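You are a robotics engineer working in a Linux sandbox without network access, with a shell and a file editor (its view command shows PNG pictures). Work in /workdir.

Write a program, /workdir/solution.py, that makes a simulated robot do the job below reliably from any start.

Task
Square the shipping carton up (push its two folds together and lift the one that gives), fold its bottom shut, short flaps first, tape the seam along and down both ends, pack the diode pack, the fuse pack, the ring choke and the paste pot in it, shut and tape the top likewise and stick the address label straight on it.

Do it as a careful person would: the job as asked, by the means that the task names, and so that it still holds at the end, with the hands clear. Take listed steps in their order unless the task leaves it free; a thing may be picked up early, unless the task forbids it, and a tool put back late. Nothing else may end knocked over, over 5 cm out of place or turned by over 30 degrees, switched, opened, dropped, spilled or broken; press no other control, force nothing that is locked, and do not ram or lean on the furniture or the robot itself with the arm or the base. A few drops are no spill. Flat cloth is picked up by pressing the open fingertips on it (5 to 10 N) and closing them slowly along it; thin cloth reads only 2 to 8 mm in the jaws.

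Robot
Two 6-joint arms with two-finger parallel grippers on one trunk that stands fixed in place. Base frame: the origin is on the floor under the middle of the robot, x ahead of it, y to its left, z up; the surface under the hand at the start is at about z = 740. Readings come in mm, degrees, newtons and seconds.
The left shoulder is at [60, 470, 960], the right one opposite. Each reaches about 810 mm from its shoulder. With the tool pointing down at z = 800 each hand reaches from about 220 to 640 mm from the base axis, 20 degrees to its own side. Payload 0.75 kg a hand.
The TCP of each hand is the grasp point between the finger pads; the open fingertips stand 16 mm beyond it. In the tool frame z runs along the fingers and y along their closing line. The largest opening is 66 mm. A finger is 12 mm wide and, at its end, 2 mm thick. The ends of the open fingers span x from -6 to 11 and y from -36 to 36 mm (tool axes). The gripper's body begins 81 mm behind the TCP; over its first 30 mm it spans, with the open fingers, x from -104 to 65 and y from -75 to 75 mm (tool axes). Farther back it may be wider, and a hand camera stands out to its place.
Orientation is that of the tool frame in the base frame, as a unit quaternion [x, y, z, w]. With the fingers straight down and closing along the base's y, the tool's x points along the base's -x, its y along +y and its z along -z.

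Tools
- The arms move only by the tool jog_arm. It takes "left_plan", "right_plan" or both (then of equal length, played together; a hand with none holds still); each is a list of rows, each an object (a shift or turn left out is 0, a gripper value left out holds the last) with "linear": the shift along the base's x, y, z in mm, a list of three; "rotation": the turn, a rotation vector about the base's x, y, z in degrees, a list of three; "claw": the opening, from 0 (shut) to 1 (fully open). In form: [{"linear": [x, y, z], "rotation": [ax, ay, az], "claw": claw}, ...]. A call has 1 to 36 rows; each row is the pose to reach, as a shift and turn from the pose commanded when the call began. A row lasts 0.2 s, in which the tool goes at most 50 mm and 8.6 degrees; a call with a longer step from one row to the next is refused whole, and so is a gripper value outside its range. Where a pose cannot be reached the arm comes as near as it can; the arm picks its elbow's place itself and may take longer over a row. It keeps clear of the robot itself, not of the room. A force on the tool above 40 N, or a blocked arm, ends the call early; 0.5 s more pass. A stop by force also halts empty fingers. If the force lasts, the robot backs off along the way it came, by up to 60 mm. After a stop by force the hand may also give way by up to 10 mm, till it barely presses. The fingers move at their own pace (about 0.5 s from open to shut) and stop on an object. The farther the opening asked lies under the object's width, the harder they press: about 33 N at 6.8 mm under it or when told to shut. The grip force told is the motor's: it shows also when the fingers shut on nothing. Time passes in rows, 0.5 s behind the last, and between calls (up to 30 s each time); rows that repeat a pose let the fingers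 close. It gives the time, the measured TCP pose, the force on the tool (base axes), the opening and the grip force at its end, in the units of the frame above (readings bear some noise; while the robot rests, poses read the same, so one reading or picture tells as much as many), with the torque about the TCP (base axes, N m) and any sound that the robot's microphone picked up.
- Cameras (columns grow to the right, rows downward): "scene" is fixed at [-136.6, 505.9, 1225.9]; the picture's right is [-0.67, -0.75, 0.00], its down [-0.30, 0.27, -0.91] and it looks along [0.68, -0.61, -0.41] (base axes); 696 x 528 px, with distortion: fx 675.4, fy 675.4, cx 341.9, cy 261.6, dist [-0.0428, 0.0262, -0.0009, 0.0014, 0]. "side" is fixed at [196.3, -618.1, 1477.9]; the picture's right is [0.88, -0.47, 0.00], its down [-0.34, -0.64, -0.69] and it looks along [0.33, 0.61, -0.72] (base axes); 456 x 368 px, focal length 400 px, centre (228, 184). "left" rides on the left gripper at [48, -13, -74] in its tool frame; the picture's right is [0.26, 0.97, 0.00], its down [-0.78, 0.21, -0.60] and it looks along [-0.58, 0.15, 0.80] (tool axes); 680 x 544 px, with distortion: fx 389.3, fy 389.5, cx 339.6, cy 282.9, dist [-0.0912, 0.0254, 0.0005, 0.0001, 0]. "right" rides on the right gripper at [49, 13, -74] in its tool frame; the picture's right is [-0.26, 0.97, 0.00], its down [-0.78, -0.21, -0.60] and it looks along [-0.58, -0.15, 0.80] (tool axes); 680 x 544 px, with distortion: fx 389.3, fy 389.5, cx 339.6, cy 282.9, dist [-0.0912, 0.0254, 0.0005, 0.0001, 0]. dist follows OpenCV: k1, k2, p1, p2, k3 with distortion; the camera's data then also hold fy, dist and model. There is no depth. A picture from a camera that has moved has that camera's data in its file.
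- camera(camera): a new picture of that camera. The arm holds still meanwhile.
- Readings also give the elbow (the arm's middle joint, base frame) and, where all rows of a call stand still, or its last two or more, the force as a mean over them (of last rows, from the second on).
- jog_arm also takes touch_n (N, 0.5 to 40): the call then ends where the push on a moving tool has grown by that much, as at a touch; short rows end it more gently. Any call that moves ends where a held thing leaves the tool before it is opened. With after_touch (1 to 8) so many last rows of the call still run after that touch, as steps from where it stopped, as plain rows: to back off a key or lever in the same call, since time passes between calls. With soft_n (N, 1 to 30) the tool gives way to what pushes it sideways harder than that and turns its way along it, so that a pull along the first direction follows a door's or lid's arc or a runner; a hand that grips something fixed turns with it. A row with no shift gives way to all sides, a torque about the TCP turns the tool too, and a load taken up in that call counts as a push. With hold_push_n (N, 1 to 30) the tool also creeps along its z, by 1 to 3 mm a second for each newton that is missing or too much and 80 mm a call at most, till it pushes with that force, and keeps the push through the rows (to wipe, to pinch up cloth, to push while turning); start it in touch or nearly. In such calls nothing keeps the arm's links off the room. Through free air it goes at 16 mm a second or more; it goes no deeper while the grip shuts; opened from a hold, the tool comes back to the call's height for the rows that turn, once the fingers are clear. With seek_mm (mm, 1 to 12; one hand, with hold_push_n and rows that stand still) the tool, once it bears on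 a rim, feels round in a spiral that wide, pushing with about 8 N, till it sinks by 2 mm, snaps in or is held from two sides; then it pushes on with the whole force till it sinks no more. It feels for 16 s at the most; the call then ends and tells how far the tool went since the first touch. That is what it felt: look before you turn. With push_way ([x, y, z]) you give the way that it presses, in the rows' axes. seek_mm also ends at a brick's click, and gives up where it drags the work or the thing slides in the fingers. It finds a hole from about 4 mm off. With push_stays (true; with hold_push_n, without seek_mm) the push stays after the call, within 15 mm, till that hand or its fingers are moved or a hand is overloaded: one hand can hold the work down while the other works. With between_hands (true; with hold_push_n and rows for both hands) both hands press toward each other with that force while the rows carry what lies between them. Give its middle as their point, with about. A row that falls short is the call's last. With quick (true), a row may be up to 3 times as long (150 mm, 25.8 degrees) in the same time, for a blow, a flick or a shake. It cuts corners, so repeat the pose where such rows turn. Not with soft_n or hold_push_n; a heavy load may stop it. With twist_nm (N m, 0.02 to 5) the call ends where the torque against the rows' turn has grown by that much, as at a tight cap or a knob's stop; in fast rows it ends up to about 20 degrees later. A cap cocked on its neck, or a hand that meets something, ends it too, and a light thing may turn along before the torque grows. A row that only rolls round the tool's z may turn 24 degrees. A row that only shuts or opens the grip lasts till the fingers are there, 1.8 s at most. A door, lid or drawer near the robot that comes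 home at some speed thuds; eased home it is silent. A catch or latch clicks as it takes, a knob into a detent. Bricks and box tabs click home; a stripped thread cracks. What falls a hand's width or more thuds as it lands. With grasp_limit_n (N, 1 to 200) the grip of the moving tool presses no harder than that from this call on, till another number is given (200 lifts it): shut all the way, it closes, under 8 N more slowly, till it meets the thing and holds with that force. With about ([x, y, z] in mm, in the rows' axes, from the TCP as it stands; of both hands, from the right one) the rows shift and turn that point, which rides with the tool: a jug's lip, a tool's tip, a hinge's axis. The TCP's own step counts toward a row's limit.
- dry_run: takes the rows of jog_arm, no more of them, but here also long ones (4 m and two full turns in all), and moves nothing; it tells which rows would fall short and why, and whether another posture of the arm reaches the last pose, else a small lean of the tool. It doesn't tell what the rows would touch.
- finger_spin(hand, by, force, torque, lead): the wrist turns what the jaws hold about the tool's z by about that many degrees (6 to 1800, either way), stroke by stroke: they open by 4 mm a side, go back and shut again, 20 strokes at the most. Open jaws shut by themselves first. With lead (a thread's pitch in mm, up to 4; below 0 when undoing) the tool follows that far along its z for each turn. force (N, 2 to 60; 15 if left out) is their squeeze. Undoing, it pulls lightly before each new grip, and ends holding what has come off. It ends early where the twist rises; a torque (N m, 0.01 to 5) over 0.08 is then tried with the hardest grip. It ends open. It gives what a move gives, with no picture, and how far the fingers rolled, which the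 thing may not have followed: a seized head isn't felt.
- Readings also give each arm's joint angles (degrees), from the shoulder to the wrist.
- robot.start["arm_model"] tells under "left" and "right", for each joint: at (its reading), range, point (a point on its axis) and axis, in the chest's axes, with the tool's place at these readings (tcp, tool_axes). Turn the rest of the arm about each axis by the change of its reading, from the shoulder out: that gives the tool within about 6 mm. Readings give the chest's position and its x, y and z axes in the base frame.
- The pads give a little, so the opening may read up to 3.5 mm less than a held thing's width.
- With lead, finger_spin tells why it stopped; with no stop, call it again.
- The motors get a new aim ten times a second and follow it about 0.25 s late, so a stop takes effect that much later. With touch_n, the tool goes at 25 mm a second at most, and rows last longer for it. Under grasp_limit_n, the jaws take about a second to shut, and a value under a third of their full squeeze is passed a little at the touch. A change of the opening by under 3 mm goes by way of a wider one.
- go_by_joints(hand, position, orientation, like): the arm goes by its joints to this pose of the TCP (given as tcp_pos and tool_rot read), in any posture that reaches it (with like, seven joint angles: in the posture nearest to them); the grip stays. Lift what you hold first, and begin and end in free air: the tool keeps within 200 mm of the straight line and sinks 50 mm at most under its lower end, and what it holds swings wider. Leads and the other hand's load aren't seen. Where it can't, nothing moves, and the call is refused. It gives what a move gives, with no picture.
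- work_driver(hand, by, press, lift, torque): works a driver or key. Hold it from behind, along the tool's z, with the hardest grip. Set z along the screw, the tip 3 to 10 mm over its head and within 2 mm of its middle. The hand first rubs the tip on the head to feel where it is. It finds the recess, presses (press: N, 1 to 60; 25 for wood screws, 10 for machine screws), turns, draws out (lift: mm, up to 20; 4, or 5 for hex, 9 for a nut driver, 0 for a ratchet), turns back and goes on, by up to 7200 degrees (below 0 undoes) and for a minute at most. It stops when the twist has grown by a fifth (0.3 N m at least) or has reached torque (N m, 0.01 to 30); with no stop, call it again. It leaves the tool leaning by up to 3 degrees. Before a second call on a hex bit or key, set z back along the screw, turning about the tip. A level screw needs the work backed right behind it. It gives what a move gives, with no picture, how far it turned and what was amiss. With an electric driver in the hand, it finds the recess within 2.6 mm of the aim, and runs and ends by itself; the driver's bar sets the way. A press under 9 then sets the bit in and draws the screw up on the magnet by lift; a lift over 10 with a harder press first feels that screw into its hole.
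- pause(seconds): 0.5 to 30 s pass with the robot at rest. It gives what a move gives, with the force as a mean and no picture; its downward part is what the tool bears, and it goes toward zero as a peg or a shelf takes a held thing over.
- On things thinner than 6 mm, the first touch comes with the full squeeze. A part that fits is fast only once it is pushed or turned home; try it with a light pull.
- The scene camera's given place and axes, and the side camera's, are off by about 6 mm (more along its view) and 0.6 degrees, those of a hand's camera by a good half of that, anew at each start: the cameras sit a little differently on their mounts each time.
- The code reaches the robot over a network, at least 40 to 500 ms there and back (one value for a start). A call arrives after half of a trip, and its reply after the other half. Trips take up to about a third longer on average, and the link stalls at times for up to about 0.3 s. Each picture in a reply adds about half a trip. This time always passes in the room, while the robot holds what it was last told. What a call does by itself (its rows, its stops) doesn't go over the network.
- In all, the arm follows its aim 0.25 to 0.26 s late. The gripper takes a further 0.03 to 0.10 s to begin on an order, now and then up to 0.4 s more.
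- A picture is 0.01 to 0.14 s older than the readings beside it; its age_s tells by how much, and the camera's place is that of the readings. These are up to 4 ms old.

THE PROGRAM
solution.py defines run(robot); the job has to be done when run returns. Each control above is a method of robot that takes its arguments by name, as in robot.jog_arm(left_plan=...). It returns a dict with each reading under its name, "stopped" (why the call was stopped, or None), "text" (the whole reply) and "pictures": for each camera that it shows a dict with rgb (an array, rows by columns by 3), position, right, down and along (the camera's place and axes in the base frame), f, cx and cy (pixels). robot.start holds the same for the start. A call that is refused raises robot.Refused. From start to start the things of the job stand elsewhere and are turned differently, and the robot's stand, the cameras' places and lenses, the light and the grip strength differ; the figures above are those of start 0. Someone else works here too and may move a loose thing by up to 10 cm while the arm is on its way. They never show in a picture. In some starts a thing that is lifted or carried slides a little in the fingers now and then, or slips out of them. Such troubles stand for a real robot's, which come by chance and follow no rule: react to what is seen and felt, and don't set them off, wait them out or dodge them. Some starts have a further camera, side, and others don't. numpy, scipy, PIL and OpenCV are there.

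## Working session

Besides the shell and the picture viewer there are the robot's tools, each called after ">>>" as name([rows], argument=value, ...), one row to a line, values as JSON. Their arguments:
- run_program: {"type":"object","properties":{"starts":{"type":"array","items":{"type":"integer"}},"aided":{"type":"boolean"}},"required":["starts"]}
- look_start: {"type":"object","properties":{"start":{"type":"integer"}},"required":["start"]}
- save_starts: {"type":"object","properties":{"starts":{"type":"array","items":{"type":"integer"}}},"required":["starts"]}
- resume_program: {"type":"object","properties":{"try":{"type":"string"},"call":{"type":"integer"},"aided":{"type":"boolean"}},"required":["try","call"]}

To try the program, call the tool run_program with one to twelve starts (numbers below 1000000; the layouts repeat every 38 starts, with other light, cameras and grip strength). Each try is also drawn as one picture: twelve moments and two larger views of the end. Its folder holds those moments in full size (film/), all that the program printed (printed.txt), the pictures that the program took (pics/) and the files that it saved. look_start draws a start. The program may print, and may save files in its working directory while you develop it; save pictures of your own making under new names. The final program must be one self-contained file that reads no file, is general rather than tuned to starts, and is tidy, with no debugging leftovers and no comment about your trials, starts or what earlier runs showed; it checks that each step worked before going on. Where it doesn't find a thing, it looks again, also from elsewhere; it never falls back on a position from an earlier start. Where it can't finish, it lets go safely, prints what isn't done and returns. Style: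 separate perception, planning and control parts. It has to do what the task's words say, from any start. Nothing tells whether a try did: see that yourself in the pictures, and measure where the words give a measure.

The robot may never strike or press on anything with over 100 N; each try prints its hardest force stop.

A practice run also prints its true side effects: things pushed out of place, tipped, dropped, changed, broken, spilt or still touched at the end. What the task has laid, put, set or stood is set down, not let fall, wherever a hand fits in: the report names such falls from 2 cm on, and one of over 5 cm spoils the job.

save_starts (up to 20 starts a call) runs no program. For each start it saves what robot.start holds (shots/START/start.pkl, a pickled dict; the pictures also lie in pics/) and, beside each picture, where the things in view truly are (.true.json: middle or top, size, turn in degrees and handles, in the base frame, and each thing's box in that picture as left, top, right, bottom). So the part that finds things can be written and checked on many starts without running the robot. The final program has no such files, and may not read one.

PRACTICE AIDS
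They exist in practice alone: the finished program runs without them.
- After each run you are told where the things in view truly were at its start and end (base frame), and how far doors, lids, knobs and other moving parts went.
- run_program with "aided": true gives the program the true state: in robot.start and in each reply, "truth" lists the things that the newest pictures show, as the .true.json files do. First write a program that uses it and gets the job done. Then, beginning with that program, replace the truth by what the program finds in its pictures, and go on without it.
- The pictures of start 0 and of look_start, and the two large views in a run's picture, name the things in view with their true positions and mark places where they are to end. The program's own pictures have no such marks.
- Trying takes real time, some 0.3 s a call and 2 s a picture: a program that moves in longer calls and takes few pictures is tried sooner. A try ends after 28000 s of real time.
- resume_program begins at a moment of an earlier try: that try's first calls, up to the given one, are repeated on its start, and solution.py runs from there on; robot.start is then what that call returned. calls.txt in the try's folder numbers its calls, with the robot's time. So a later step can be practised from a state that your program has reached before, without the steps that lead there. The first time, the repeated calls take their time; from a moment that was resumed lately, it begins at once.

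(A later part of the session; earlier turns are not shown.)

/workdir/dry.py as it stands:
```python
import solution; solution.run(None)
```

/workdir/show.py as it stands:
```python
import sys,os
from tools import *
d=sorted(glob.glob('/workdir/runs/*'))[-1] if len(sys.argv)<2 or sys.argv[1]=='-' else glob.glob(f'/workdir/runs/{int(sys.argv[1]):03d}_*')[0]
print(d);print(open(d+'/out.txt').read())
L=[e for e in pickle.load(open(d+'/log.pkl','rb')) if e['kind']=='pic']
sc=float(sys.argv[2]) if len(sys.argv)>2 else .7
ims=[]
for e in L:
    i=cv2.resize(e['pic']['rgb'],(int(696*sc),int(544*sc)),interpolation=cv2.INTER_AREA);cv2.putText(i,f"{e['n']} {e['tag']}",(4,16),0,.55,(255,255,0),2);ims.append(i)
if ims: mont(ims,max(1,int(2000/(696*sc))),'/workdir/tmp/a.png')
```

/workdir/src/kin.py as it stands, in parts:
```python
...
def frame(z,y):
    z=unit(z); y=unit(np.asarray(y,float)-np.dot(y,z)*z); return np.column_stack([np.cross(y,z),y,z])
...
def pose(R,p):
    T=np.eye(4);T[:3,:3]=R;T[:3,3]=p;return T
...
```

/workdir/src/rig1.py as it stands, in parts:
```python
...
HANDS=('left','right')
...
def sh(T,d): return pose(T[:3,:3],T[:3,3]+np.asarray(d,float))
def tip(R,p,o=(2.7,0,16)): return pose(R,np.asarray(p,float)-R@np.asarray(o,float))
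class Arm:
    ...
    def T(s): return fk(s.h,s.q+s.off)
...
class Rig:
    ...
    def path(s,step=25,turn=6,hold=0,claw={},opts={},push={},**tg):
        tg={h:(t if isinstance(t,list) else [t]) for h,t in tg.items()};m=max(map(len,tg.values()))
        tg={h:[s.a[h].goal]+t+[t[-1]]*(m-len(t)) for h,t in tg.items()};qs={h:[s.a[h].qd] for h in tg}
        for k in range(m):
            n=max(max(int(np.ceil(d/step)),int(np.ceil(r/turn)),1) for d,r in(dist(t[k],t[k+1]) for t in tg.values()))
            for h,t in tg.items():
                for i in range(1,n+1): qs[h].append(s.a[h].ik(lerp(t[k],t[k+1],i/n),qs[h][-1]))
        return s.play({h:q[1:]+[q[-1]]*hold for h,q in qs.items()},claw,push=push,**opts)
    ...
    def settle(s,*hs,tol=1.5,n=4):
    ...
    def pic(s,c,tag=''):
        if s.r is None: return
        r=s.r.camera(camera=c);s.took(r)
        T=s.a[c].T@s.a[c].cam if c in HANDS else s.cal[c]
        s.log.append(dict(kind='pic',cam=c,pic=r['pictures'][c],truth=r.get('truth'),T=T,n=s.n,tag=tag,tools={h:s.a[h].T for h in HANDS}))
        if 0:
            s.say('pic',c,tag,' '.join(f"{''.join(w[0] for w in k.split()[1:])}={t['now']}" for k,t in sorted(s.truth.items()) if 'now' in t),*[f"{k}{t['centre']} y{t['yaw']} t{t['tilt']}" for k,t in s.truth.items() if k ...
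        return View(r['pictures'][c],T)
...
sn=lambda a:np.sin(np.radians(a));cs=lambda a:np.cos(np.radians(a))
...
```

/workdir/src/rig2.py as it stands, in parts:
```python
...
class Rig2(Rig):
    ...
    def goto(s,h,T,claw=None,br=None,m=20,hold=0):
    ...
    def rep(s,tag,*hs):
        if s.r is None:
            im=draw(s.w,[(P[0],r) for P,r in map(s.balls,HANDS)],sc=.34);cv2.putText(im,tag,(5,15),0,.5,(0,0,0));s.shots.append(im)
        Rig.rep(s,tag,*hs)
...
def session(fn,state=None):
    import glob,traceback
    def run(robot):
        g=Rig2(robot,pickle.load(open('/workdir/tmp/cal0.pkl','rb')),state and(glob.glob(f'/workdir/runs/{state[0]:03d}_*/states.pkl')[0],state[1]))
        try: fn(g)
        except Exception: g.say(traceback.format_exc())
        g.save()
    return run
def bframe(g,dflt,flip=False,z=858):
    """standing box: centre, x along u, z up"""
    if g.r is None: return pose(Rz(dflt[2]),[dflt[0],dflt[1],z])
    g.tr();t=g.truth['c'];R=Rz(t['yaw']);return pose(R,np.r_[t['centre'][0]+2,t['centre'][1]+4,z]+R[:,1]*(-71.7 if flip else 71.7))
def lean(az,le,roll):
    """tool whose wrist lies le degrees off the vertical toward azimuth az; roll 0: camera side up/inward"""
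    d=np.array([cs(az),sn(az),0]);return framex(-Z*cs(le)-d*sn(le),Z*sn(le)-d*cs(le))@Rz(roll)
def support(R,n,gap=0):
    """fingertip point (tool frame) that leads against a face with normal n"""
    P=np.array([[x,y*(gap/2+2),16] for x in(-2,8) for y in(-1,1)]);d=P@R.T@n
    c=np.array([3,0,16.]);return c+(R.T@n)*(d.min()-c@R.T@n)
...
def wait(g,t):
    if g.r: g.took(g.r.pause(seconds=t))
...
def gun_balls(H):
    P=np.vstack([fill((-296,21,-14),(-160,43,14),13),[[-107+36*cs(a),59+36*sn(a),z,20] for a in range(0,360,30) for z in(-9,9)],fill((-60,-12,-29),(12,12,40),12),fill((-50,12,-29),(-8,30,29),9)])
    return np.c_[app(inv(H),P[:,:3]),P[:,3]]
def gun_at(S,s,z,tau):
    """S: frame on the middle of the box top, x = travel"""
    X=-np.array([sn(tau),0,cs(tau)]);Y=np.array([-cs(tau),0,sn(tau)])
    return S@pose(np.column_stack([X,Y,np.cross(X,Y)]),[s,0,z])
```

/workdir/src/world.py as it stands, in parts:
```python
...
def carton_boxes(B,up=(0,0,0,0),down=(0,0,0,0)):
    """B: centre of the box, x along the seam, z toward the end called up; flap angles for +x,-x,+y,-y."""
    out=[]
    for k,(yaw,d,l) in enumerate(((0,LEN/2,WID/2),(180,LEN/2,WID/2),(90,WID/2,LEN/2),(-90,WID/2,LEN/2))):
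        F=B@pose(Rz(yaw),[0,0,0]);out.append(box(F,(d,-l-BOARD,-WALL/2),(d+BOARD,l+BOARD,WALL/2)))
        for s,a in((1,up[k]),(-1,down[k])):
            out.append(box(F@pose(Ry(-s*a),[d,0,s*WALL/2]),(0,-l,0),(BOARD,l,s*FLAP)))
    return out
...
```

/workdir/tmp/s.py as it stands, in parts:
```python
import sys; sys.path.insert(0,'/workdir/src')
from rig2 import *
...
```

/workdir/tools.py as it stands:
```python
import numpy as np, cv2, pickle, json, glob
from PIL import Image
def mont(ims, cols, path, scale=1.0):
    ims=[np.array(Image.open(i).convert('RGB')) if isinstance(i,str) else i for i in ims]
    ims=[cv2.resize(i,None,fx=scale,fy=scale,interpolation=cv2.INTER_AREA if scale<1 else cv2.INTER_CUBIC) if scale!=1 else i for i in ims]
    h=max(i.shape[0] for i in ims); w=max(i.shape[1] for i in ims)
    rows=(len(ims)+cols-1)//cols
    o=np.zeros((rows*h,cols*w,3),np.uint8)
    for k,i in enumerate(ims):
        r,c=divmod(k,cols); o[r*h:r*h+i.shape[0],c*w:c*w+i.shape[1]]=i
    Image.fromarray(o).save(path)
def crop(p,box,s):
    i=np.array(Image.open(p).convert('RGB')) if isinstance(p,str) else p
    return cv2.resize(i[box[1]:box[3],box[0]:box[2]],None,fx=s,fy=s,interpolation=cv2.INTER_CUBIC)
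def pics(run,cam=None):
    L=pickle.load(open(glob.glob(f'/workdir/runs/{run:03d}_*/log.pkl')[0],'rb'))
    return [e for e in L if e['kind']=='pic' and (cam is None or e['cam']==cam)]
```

View /workdir/tmp/a.png

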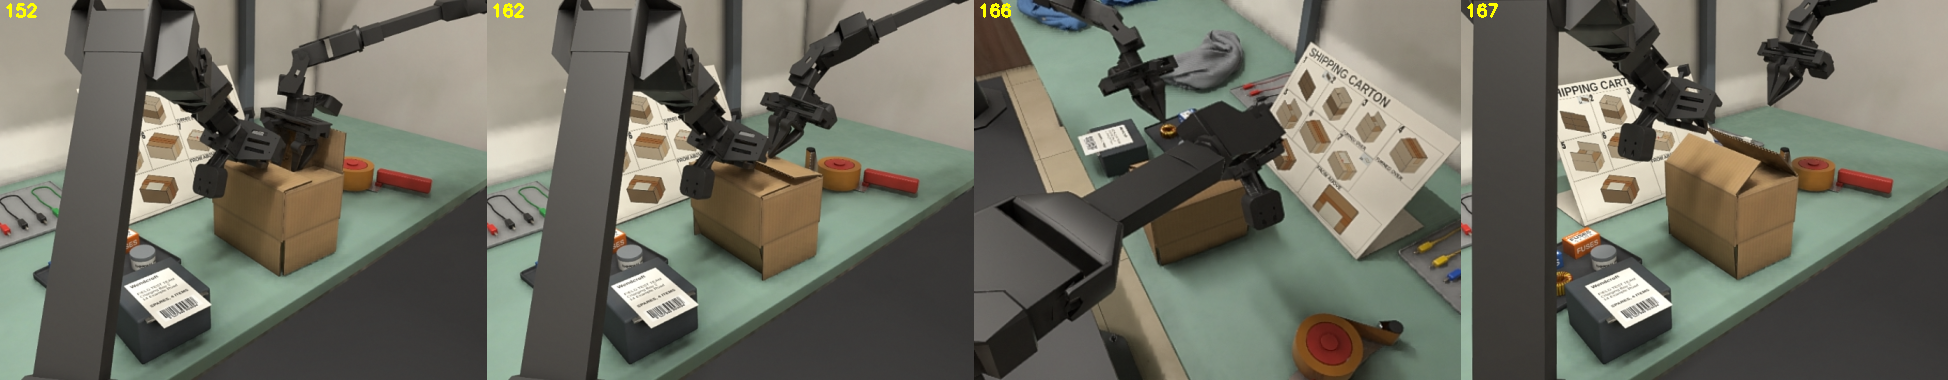

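```bash
cd /workdir
cat > solution.py <<'E'
import sys; sys.path.insert(0,'/workdir/src')
from rig2 import *
G0=pose(Rz(15),[619,-473,771])
def job(g):
    B=bframe(g,(432,-73,-3));g.gapc=dict(left=0,right=46);g.w['carton']=carton_boxes(B,(88,88,50,50));g.watch=('c','red tape gun')
    H=pose(frame([sn(10),0,-cs(10)],[0,1,0]),[-184,32,-3]);T=G0@H
    g.goto('right',sh(T,-T[:3,2]*90),claw=.72,br=1);g.w['gun']=[];g.path(right=T,step=15);g.settle('right');g.pic('right');g.rep('at','right')
    g.path(right=T,claw=dict(right=0),hold=4);g.rep('shut','right');g.held['right']=gun_balls(H)
    g.path(right=sh(T,Z*80),step=8,push=dict(right=Z*3));g.pic('right');g.rep('up','right');wait(g,8);g.pic('right');g.rep('later','right')
    S=B@pose(Rz(180),[0,0,49]);g.goto('right',gun_at(S,-135,60,0)@H,br=1);g.settle('right');g.pic('right');g.pic('scene');g.rep('upright','right')
run=session(job,(30,165))
E
python3 dry.py
```

```text
165 settle 0 [array([0., 0.])]
165 at [ -5.  23. 123.   5.  27. -28.]
165 shut [ -5.  23. 123.   5.  27. -28.]
165 up [ -5.  11. 120.   2.  41. -24.]
165 later [ -5.  11. 120.   2.  41. -24.]
165 Traceback (most recent call last):
  File "/workdir/src/rig2.py", line 71, in run
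    try: fn(g)
         ~~^^^
  File "/workdir/solution.py", line 10, in job
    S=B@pose(Rz(180),[0,0,49]);g.goto('right',gun_at(S,-135,60,0)@H,br=1);g.settle('right');g.pic('right');g.pic('scene');g.rep('upright','right')
                               ~~~~~~^^^^^^^^^^^^^^^^^^^^^^^^^^^^^^^^^^^^
  File "/workdir/src/rig2.py", line 32, in goto
    if not c: raise RuntimeError(f'goto: no ik {h} {T[:3,3]} {ik_all(h,T)}')
              ^^^^^^^^^^^^^^^^^^^^^^^^^^^^^^^^^^^^^^^^^^^^^^^^^^^^^^^^^^^^^^
RuntimeError: goto: no ik right [ 598.9  -78.7 1151. ] []
```

```bash
cd /workdir; sed -i 's/gun_at(S,-135,60,0)/gun_at(S,-140,-20,6)/' solution.py; python3 dry.py | tail -3
```

```text
165 later [ -5.  11. 120.   2.  41. -24.]
165 settle 0 [array([0., 0.])]
165 upright [21. 43. 53. 79. 66. 81.]
```

>>> resume_program(try="030_start0", call=165, aided=true)

```text
start 0: the program ran to its end; ended at 460 s after 14 calls; force stops 0; side effects: parcel gun is still touched; picture: runs/031_start0/film.png
truly, at the start (base frame, mm): shipping carton middle [476.0, -103.0, 742.0], turned -80.0 degrees; diode pack middle [593.0, 246.0, 759.0], turned -83.0 degrees; shipping carton inside top [437.0, -110.0, 813.0], turned -80.0 degrees; fuse pack middle [604.0, 150.0, 760.0], turned -83.0 degrees; ring choke middle [517.0, 240.0, 756.0], turned -83.0 degrees; paste pot middle [528.0, 146.0, 760.0], turned -83.0 degrees; address label middle [344.0, 214.0, 815.0], turned -93.0 degrees; label feeder middle [370.0, 213.0, 777.0], turned -93.0 degrees; shipping carton left bottom flap middle [395.0, -87.0, 748.0], turned to 0.0 degrees (shut 90.0, open 0.0); shipping carton front bottom flap middle [396.0, -117.0, 742.0], turned to 0.0 degrees (shut 90.0, open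 0.0); shipping carton left wall middle [471.0, -74.0, 748.0], turned to 2.0 degrees (shut 90.0, open 0.0); shipping carton back bottom flap middle [419.0, -255.0, 751.0], turned to 0.0 degrees (shut 90.0, open 0.0); goods tray middle [560.0, 200.0, 746.0], turned -83.0 degrees; shipping carton left top flap middle [548.0, -61.0, 748.0], turned to 0.0 degrees (shut 90.0, open 0.0); shipping carton right bottom flap middle [428.0, -284.0, 744.0], turned to -0.0 degrees (shut 90.0, open 0.0); shipping carton back wall middle [499.0, -241.0, 751.0], turned to 178.0 degrees (shut 90.0, open 0.0)
truly, at the end (base frame, mm): shipping carton middle [426.0, -112.0, 856.0], turned -3.0 degrees; diode pack middle [593.0, 246.0, 759.0], turned -83.0 degrees; shipping carton inside top [429.0, -40.0, 896.0], turned -3.0 degrees; fuse pack middle [604.0, 150.0, 760.0], turned -83.0 degrees; ring choke middle [517.0, 240.0, 756.0], turned -83.0 degrees; paste pot middle [528.0, 146.0, 760.0], turned -83.0 degrees; address label middle [344.0, 214.0, 815.0], turned -93.0 degrees; shipping carton back bottom flap middle [437.0, 3.0, 924.0], turned to 52.3 degrees (shut 90.0, open 0.0); red tape gun middle [609.0, -31.0, 1027.0], turned 75.0 degrees; shipping carton left bottom flap middle [366.0, -38.0, 901.0], turned to 85.0 degrees (shut 90.0, open 0.0); shipping carton front bottom flap middle [426.0, -111.0, 938.0], turned to 1.4 degrees (shut 90.0, open 0.0); shipping carton right bottom flap middle [498.0, -42.0, 899.0], turned to 88.7 degrees (shut 90.0, open 0.0); shipping carton back wall middle [439.0, 32.0, 856.0], turned to 92.7 degrees (shut 90.0, open 0.0); shipping carton left wall middle [330.0, -35.0, 856.0], turned to 87.3 degrees (shut 90.0, open 0.0); shipping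 carton right wall middle [534.0, -45.0, 856.0], turned to 87.3 degrees (shut 90.0, open 0.0); shipping carton back top flap middle [439.0, 30.0, 775.0], turned to 1.8 degrees (shut 90.0, open 0.0)
truly, parts that move: shipping carton left bottom flap turns from 90 (shut) to 0 (open) degrees: 0 at the start, 0 to 94.9 on the way, 85 at the end; shipping carton front bottom flap turns from 90 (shut) to 0 (open) degrees: 0 at the start, -0.3 to 8.8 on the way, 1.4 at the end; shipping carton left wall turns from 90 (shut) to 0 (open) degrees: 2 at the start, 2 to 87.3 on the way, 87.3 at the end; shipping carton back bottom flap turns from 90 (shut) to 0 (open) degrees: 0 at the start, -0.2 to 90.5 on the way, 52.3 at the end; shipping carton left top flap turns from 90 (shut) to 0 (open) degrees: 0 at the start, 0 to 0 on the way, 0 at the end; shipping carton right bottom flap turns from 90 (shut) to 0 (open) degrees: -0 at the start, -0 to 94.8 on the way, 88.7 at the end; shipping carton back wall turns from 90 (shut) to 0 (open) degrees: 178 at the start, 92.7 to 178 on the way, 92.7 at the end; shipping carton front top flap turns from 90 (shut) to 0 (open) degrees: 0.3 at the start, -1.9 to 3.3 on the way, -0.6 at the end
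```

```bash
cd /workdir; python3 show.py - .57
```

```text
/workdir/runs/031_start0
168 settle 1 [array([0.7, 0.2])]
169 at | r e[0 1 0] F[1 0 4] gap48 bbf=52.3 btf=1.8 fbf=1.4 lbf=85.0 lw=87.3 rbf=88.7 c[426.0, -112.0, 856.0]y-3.0t90 red tape gun[466.0, -466.0, 769.0]y15.0t0
170 shut | r e[-1  1 -1] F[-3  0  4] gap22 bbf=52.3 btf=1.8 fbf=1.4 lbf=85.0 lw=87.3 rbf=88.7 c[426.0, -112.0, 856.0]y-3.0t90 red tape gun[466.0, -467.0, 769.0]y15.0t0
172 up | r e[-3 -1 -4] F[  1   0 -12] gap22 bbf=52.3 btf=1.8 fbf=1.4 lbf=85.0 lw=87.3 rbf=88.7 c[426.0, -112.0, 856.0]y-3.0t90 red tape gun[467.0, -469.0, 826.0]y15.0t24
174 later | r e[-1  0 -1] F[ 4  0 -9] gap21 bbf=52.3 btf=1.8 fbf=1.4 lbf=85.0 lw=87.3 rbf=88.7 c[426.0, -112.0, 856.0]y-3.0t90 red tape gun[468.0, -469.0, 827.0]y14.0t25
177 settle 2 [array([1.5, 0.5])]
179 upright | r e[1 0 0] F[-7 -2 -8] gap21 bbf=52.3 btf=1.8 fbf=1.4 lbf=85.0 lw=87.3 rbf=88.7 c[426.0, -112.0, 856.0]y-3.0t90 red tape gun[609.0, -31.0, 1027.0]y75.0t118
```

View /workdir/tmp/a.png

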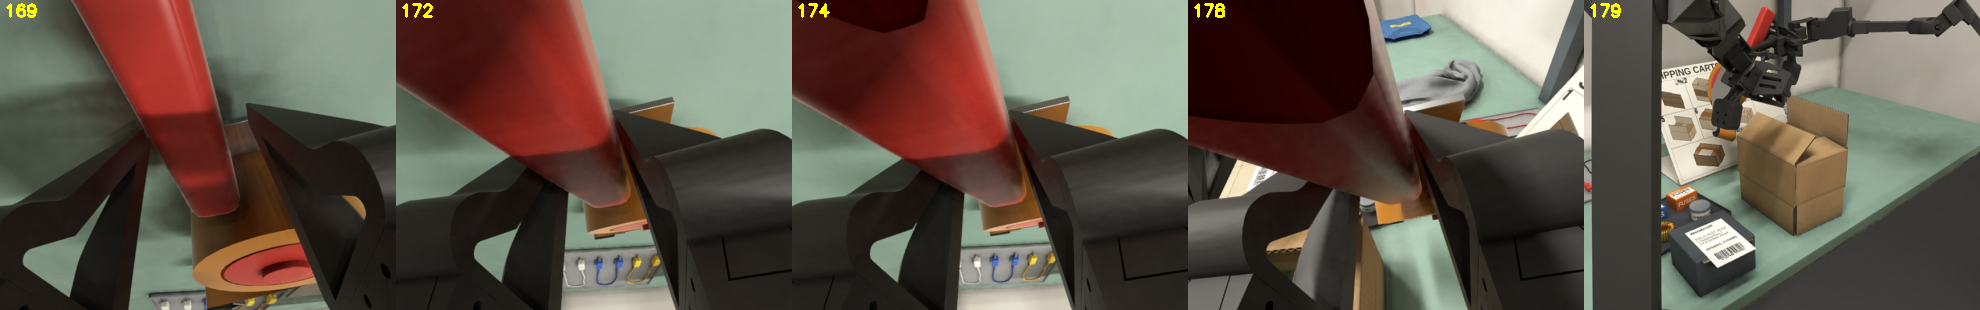

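```bash
cd /workdir
cat > src/steps.py <<'E'
from rig2 import *
G0=pose(Rz(15),[619,-473,771])
def long_flaps(g,B):
    g.gapc=dict(left=0,right=46);g.w['carton']=carton_boxes(B,(73,73,0,0))
    def at(h,th,R,d=0,r=50):
        n=-B[:3,1]*SIGN[h];m=n*cs(th)+Z*sn(th)
        return tip(R,B[:3,3]+n*70+Z*45.5+(Z*cs(th)-n*sn(th))*r+m*(3.5+d),support(R,m))
    N=lambda h,t:-(-B[:3,1]*SIGN[h]*cs(t)+Z*sn(t));W=B[:3,1]
    sp=lambda z:B@tip(lean(-90,8,0),[0,-20-(z-30)*sn(8)*(z>50),z])
    g.goto('right',sp(130),claw=46/66,br=1);g.path(right=sp(47),step=12);g.settle('right')
    RL=lean(100,47,0);g.goto('left',at('left',0,RL,20),claw=0,br=1);g.settle('left');g.w['carton']=[]
    g.path(right=g.R.goal,claw=dict(right=53/66),hold=3);g.path(right=sp(37),step=3,push=dict(right=-Z*7));g.path(right=sp(22),step=3,claw=dict(right=48/66),push=dict(right=-Z*4));g.rep('flat','right')
    g.path(left=at('left',0,RL),step=6);t0=0
    for t1,f in((30,3),(60,4),(97.5,8)):
        g.path(left=[at('left',t,RL) for t in np.arange(t0+7.5,t1+1,7.5)],right=g.R.goal,push=dict(left=N('left',t1)*f,right=-Z*3+W*f*cs(t1)));t0=t1
    g.path(left=g.L.goal,push=dict(left=-Z*14),hold=2);g.rep('first')
    g.path(right=g.R.goal,claw=dict(right=30/66),hold=2,push=dict(right=Z*0));g.path(right=sp(140))
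    g.w['carton']=carton_boxes(B,(90,90,90,0));RR=lean(-90,35,0)
    g.goto('right',at('right',0,RR,20),claw=0);g.settle('right');g.w['carton']=[];g.path(right=at('right',0,RR),step=6);t0=0
    for t1,f in((30,3),(60,4),(97.5,8)):
        g.path(right=[at('right',t,RR) for t in np.arange(t0+7.5,t1+1,7.5)],left=g.L.goal,push=dict(right=N('right',t1)*f,left=-Z*14-W*f*cs(t1)));g.rep(str(t1));t0=t1
    wait(g,10);R=dict(left=RL,right=RR)
    g.path(**{h:[at(h,t,R[h]) for t in np.arange(90,40,-7.5)] for h in HANDS},push={h:Z*0 for h in HANDS})
    g.path(**{h:sh(g.a[h].goal,-R[h][:,2]*70) for h in HANDS},step=15);g.rep('off')
def raise_gun(g,H):
    T=G0@H;g.gapc['right']=46
    g.goto('right',sh(T,-T[:3,2]*90),claw=.72,br=1);g.w['gun']=[];g.path(right=T,step=15);g.settle('right')
    g.path(right=T,claw=dict(right=0),hold=4);g.rep('shut','right');g.held['right']=gun_balls(H)
    n=np.array([8,0,-29.]);n0=app(G0,n);P=[]
    for s in np.linspace(0,1,13)[1:]:
        R=Rz(15-85*s)@Ry(65*s);P.append(pose(R,n0+s*np.array([-130,10,0])-R@n)@H)
    g.path(right=P[:6],push=dict(right=Z*2));g.rep('half','right');g.path(right=P[6:],push=dict(right=Z*4));g.rep('raised','right')
    R=Rz(-90)@Ry(90);g.path(right=pose(R,n0+[-130,10,60]-R@n)@H,push=dict(right=Z*5));g.rep('hanging','right')
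E
cat > solution.py <<'E'
import sys; sys.path.insert(0,'/workdir/src')
from steps import *
def job(g):
    g.watch=('c','red tape gun');B=bframe(g,(431,-90,-2));long_flaps(g,B)
    B=bframe(g,(431,-90,-2));g.w['carton']=carton_boxes(B,(88,88,53,53))
    H=pose(frame([0,0,-1],[0,1,0]),[-190,32,-8]);raise_gun(g,H);g.pic('right');g.pic('scene');g.pic('side')
run=session(job,(28,136))
E
python3 dry.py | tail -12
```

```text
136 settle 0 [array([0., 0.])]
136 30 [ 49.  39.  72.  43.  32. 121.] [ 29.  16.  94.  34.  59. 101.]
136 60 [ 49.  39.  72.  43.  32. 121.] [ 31.  20.  93.  34.  56. 102.]
136 97.5 [ 49.  39.  72.  43.  32. 121.] [32. 23. 94. 36. 52. 99.]
136 off [ 44.  23.  83.  42.  40. 121.] [ 26.  11.  92.  32.  67. 103.]
136 settle 0 [array([0., 0.])]
136 shut [ -3.  27. 116.  -3.  39. -19.]
136   near right table.held:0@0/12
136 half [ 7. 33. 86. 15. 91. 29.]
136   near right table.held:0@11/12
136 raised [-10.  42.  74.  51. 105.  53.]
136 hanging [-24.  43.  74.  75. 113.  60.]
```

>>> resume_program(try="028_start0", call=136, aided=true)

```text
start 0: the program ran to its end; ended at 444 s after 40 calls; force stops 0; side effects: parcel gun is still touched; picture: runs/032_start0/film.png
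truly, at the start (base frame, mm): shipping carton middle [476.0, -103.0, 742.0], turned -80.0 degrees; diode pack middle [593.0, 246.0, 759.0], turned -83.0 degrees; shipping carton inside top [437.0, -110.0, 813.0], turned -80.0 degrees; fuse pack middle [604.0, 150.0, 760.0], turned -83.0 degrees; ring choke middle [517.0, 240.0, 756.0], turned -83.0 degrees; paste pot middle [528.0, 146.0, 760.0], turned -83.0 degrees; address label middle [344.0, 214.0, 815.0], turned -93.0 degrees; label feeder middle [370.0, 213.0, 777.0], turned -93.0 degrees; shipping carton left bottom flap middle [395.0, -87.0, 748.0], turned to 0.0 degrees (shut 90.0, open 0.0); shipping carton front bottom flap middle [396.0, -117.0, 742.0], turned to 0.0 degrees (shut 90.0, open 0.0); shipping carton left wall middle [471.0, -74.0, 748.0], turned to 2.0 degrees (shut 90.0, open 0.0); shipping carton back bottom flap middle [419.0, -255.0, 751.0], turned to 0.0 degrees (shut 90.0, open 0.0); goods tray middle [560.0, 200.0, 746.0], turned -83.0 degrees; shipping carton left top flap middle [548.0, -61.0, 748.0], turned to 0.0 degrees (shut 90.0, open 0.0); shipping carton right bottom flap middle [428.0, -284.0, 744.0], turned to -0.0 degrees (shut 90.0, open 0.0); shipping carton back wall middle [499.0, -241.0, 751.0], turned to 178.0 degrees (shut 90.0, open 0.0)
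truly, at the end (base frame, mm): shipping carton middle [427.0, -129.0, 856.0], turned -4.0 degrees; diode pack middle [593.0, 246.0, 759.0], turned -83.0 degrees; fuse pack middle [604.0, 150.0, 760.0], turned -83.0 degrees; ring choke middle [517.0, 240.0, 756.0], turned -83.0 degrees; paste pot middle [528.0, 146.0, 760.0], turned -83.0 degrees; address label middle [344.0, 214.0, 815.0], turned -93.0 degrees; red tape gun middle [539.0, -500.0, 946.0], turned 117.0 degrees; shipping carton back bottom flap middle [441.0, -14.0, 924.0], turned to 51.4 degrees (shut 90.0, open 0.0); shipping carton left bottom flap middle [368.0, -55.0, 899.0], turned to 88.4 degrees (shut 90.0, open 0.0); shipping carton front bottom flap middle [428.0, -105.0, 929.0], turned to 42.3 degrees (shut 90.0, open 0.0); shipping carton back wall middle [442.0, 14.0, 856.0], turned to 92.7 degrees (shut 90.0, open 0.0); shipping carton right bottom flap middle [501.0, -60.0, 899.0], turned to 88.6 degrees (shut 90.0, open 0.0); shipping carton left wall middle [333.0, -51.0, 856.0], turned to 87.3 degrees (shut 90.0, open 0.0); shipping carton right wall middle [536.0, -64.0, 856.0], turned to 87.3 degrees (shut 90.0, open 0.0); shipping carton back top flap middle [442.0, 13.0, 775.0], turned to 1.7 degrees (shut 90.0, open 0.0); shipping carton left top flap middle [333.0, -51.0, 779.0], turned to 0.0 degrees (shut 90.0, open 0.0)
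truly, parts that move: shipping carton left bottom flap turns from 90 (shut) to 0 (open) degrees: 0 at the start, 0 to 95.5 on the way, 88.4 at the end; shipping carton front bottom flap turns from 90 (shut) to 0 (open) degrees: 0 at the start, -0.4 to 73.8 on the way, 42.3 at the end; shipping carton left wall turns from 90 (shut) to 0 (open) degrees: 2 at the start, 2 to 87.3 on the way, 87.3 at the end; shipping carton back bottom flap turns from 90 (shut) to 0 (open) degrees: 0 at the start, -0.1 to 90.5 on the way, 51.4 at the end; shipping carton left top flap turns from 90 (shut) to 0 (open) degrees: 0 at the start, 0 to 0 on the way, 0 at the end; shipping carton right bottom flap turns from 90 (shut) to 0 (open) degrees: -0 at the start, -0 to 95.4 on the way, 88.6 at the end; shipping carton back wall turns from 90 (shut) to 0 (open) degrees: 178 at the start, 92.7 to 178 on the way, 92.7 at the end; shipping carton front top flap turns from 90 (shut) to 0 (open) degrees: 0.3 at the start, -1.5 to 4 on the way, -1.2 at the end
```

```bash
cd /workdir; python3 show.py - .9
```

```text
/workdir/runs/032_start0
139 settle 0 [array([0.7, 0.3])]
141 settle 1 [array([1.4, 0.3])]
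144 flat | r e[ 0  0 -3] F[4 3 8] gap42 btf=1.2 lbf=94.6 lw=87.2 rbf=94.6 c[425.0, -164.0, 856.0]y-1.0t90
149 first | l e[ 2 -1  4] F[ 4 -3 13] gap0 | r e[ 2 -4 -4] F[-4 -4  5] gap43 bbf=90.5 ftf=3.9 lbf=95.4 lw=87.2 rbf=95.4 c[426.0, -168.0, 856.0]y-2.0t90
156 settle 3 [array([1.3, 0.1])]
158 30 | l e[-5 -5  1] F[ 5 -3 13] gap0 | r e[ 1 -2 -2] F[-8 -8  0] gap0 bbf=90.4 btf=6.2 fbf=5.5 ftf=-0.9 lbf=90.1 lw=87.3 rbf=90.0 c[426.0, -146.0, 856.0]y-3.0t90
159 60 | l e[-5 -4  1] F[-5  7 12] gap0 | r e[ 7 -5  4] F[-7 -9  7] gap0 bbf=90.4 btf=6.4 fbf=32.4 ftf=-1.2 lbf=90.1 lw=87.3 rbf=90.0 c[426.0, -145.0, 856.0]y-3.0t90
160 97.5 | l e[-5 -4  1] F[-1 -2 10] gap0 | r e[ 7  2 12] F[ 5  2 20] gap0 bbf=90.4 btf=6.2 fbf=73.7 ftf=-0.9 lbf=90.0 lw=87.3 rbf=90.0 c[426.0, -146.0, 856.0]y-3.0t90
163 off | l e[ 0 -2 -2] F[ 11 -10  -1] gap0 | r e[2 0 1] F[ 2  1 -6] gap0 bbf=51.4 btf=1.7 fbf=42.3 ftf=-1.2 lbf=88.4 lw=87.3 rbf=88.6 c[427.0, -129.0, 856.0]y-4.0t90
169 settle 3 [array([2.4, 0.4])]
170 shut | r e[3 0 0] F[-4  1  3] gap22 bbf=51.4 btf=1.7 fbf=42.3 lbf=88.4 lw=87.3 rbf=88.6 c[427.0, -129.0, 856.0]y-4.0t90 red tape gun[467.0, -468.0, 769.0]y16.0t0
171 half | r e[ 2 -1 -1] F[-10   0  -3] gap22 bbf=51.4 btf=1.7 fbf=42.3 lbf=88.4 lw=87.3 rbf=88.6 c[427.0, -129.0, 856.0]y-4.0t90 red tape gun[484.0, -380.0, 843.0]y-28.0t32
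172 raised | r e[ 3 -1  1] F[12 -2 -5] gap22 bbf=51.4 btf=1.7 fbf=42.3 lbf=88.4 lw=87.3 rbf=88.6 c[427.0, -129.0, 856.0]y-4.0t90 red tape gun[527.0, -419.0, 886.0]y-71.0t66
173 hanging | r e[ 1 -3 -2] F[-9  6 -2] gap22 bbf=51.4 btf=1.7 fbf=42.3 lbf=88.4 lw=87.3 rbf=88.6 c[427.0, -129.0, 856.0]y-4.0t90 red tape gun[539.0, -500.0, 946.0]y120.0t91
```

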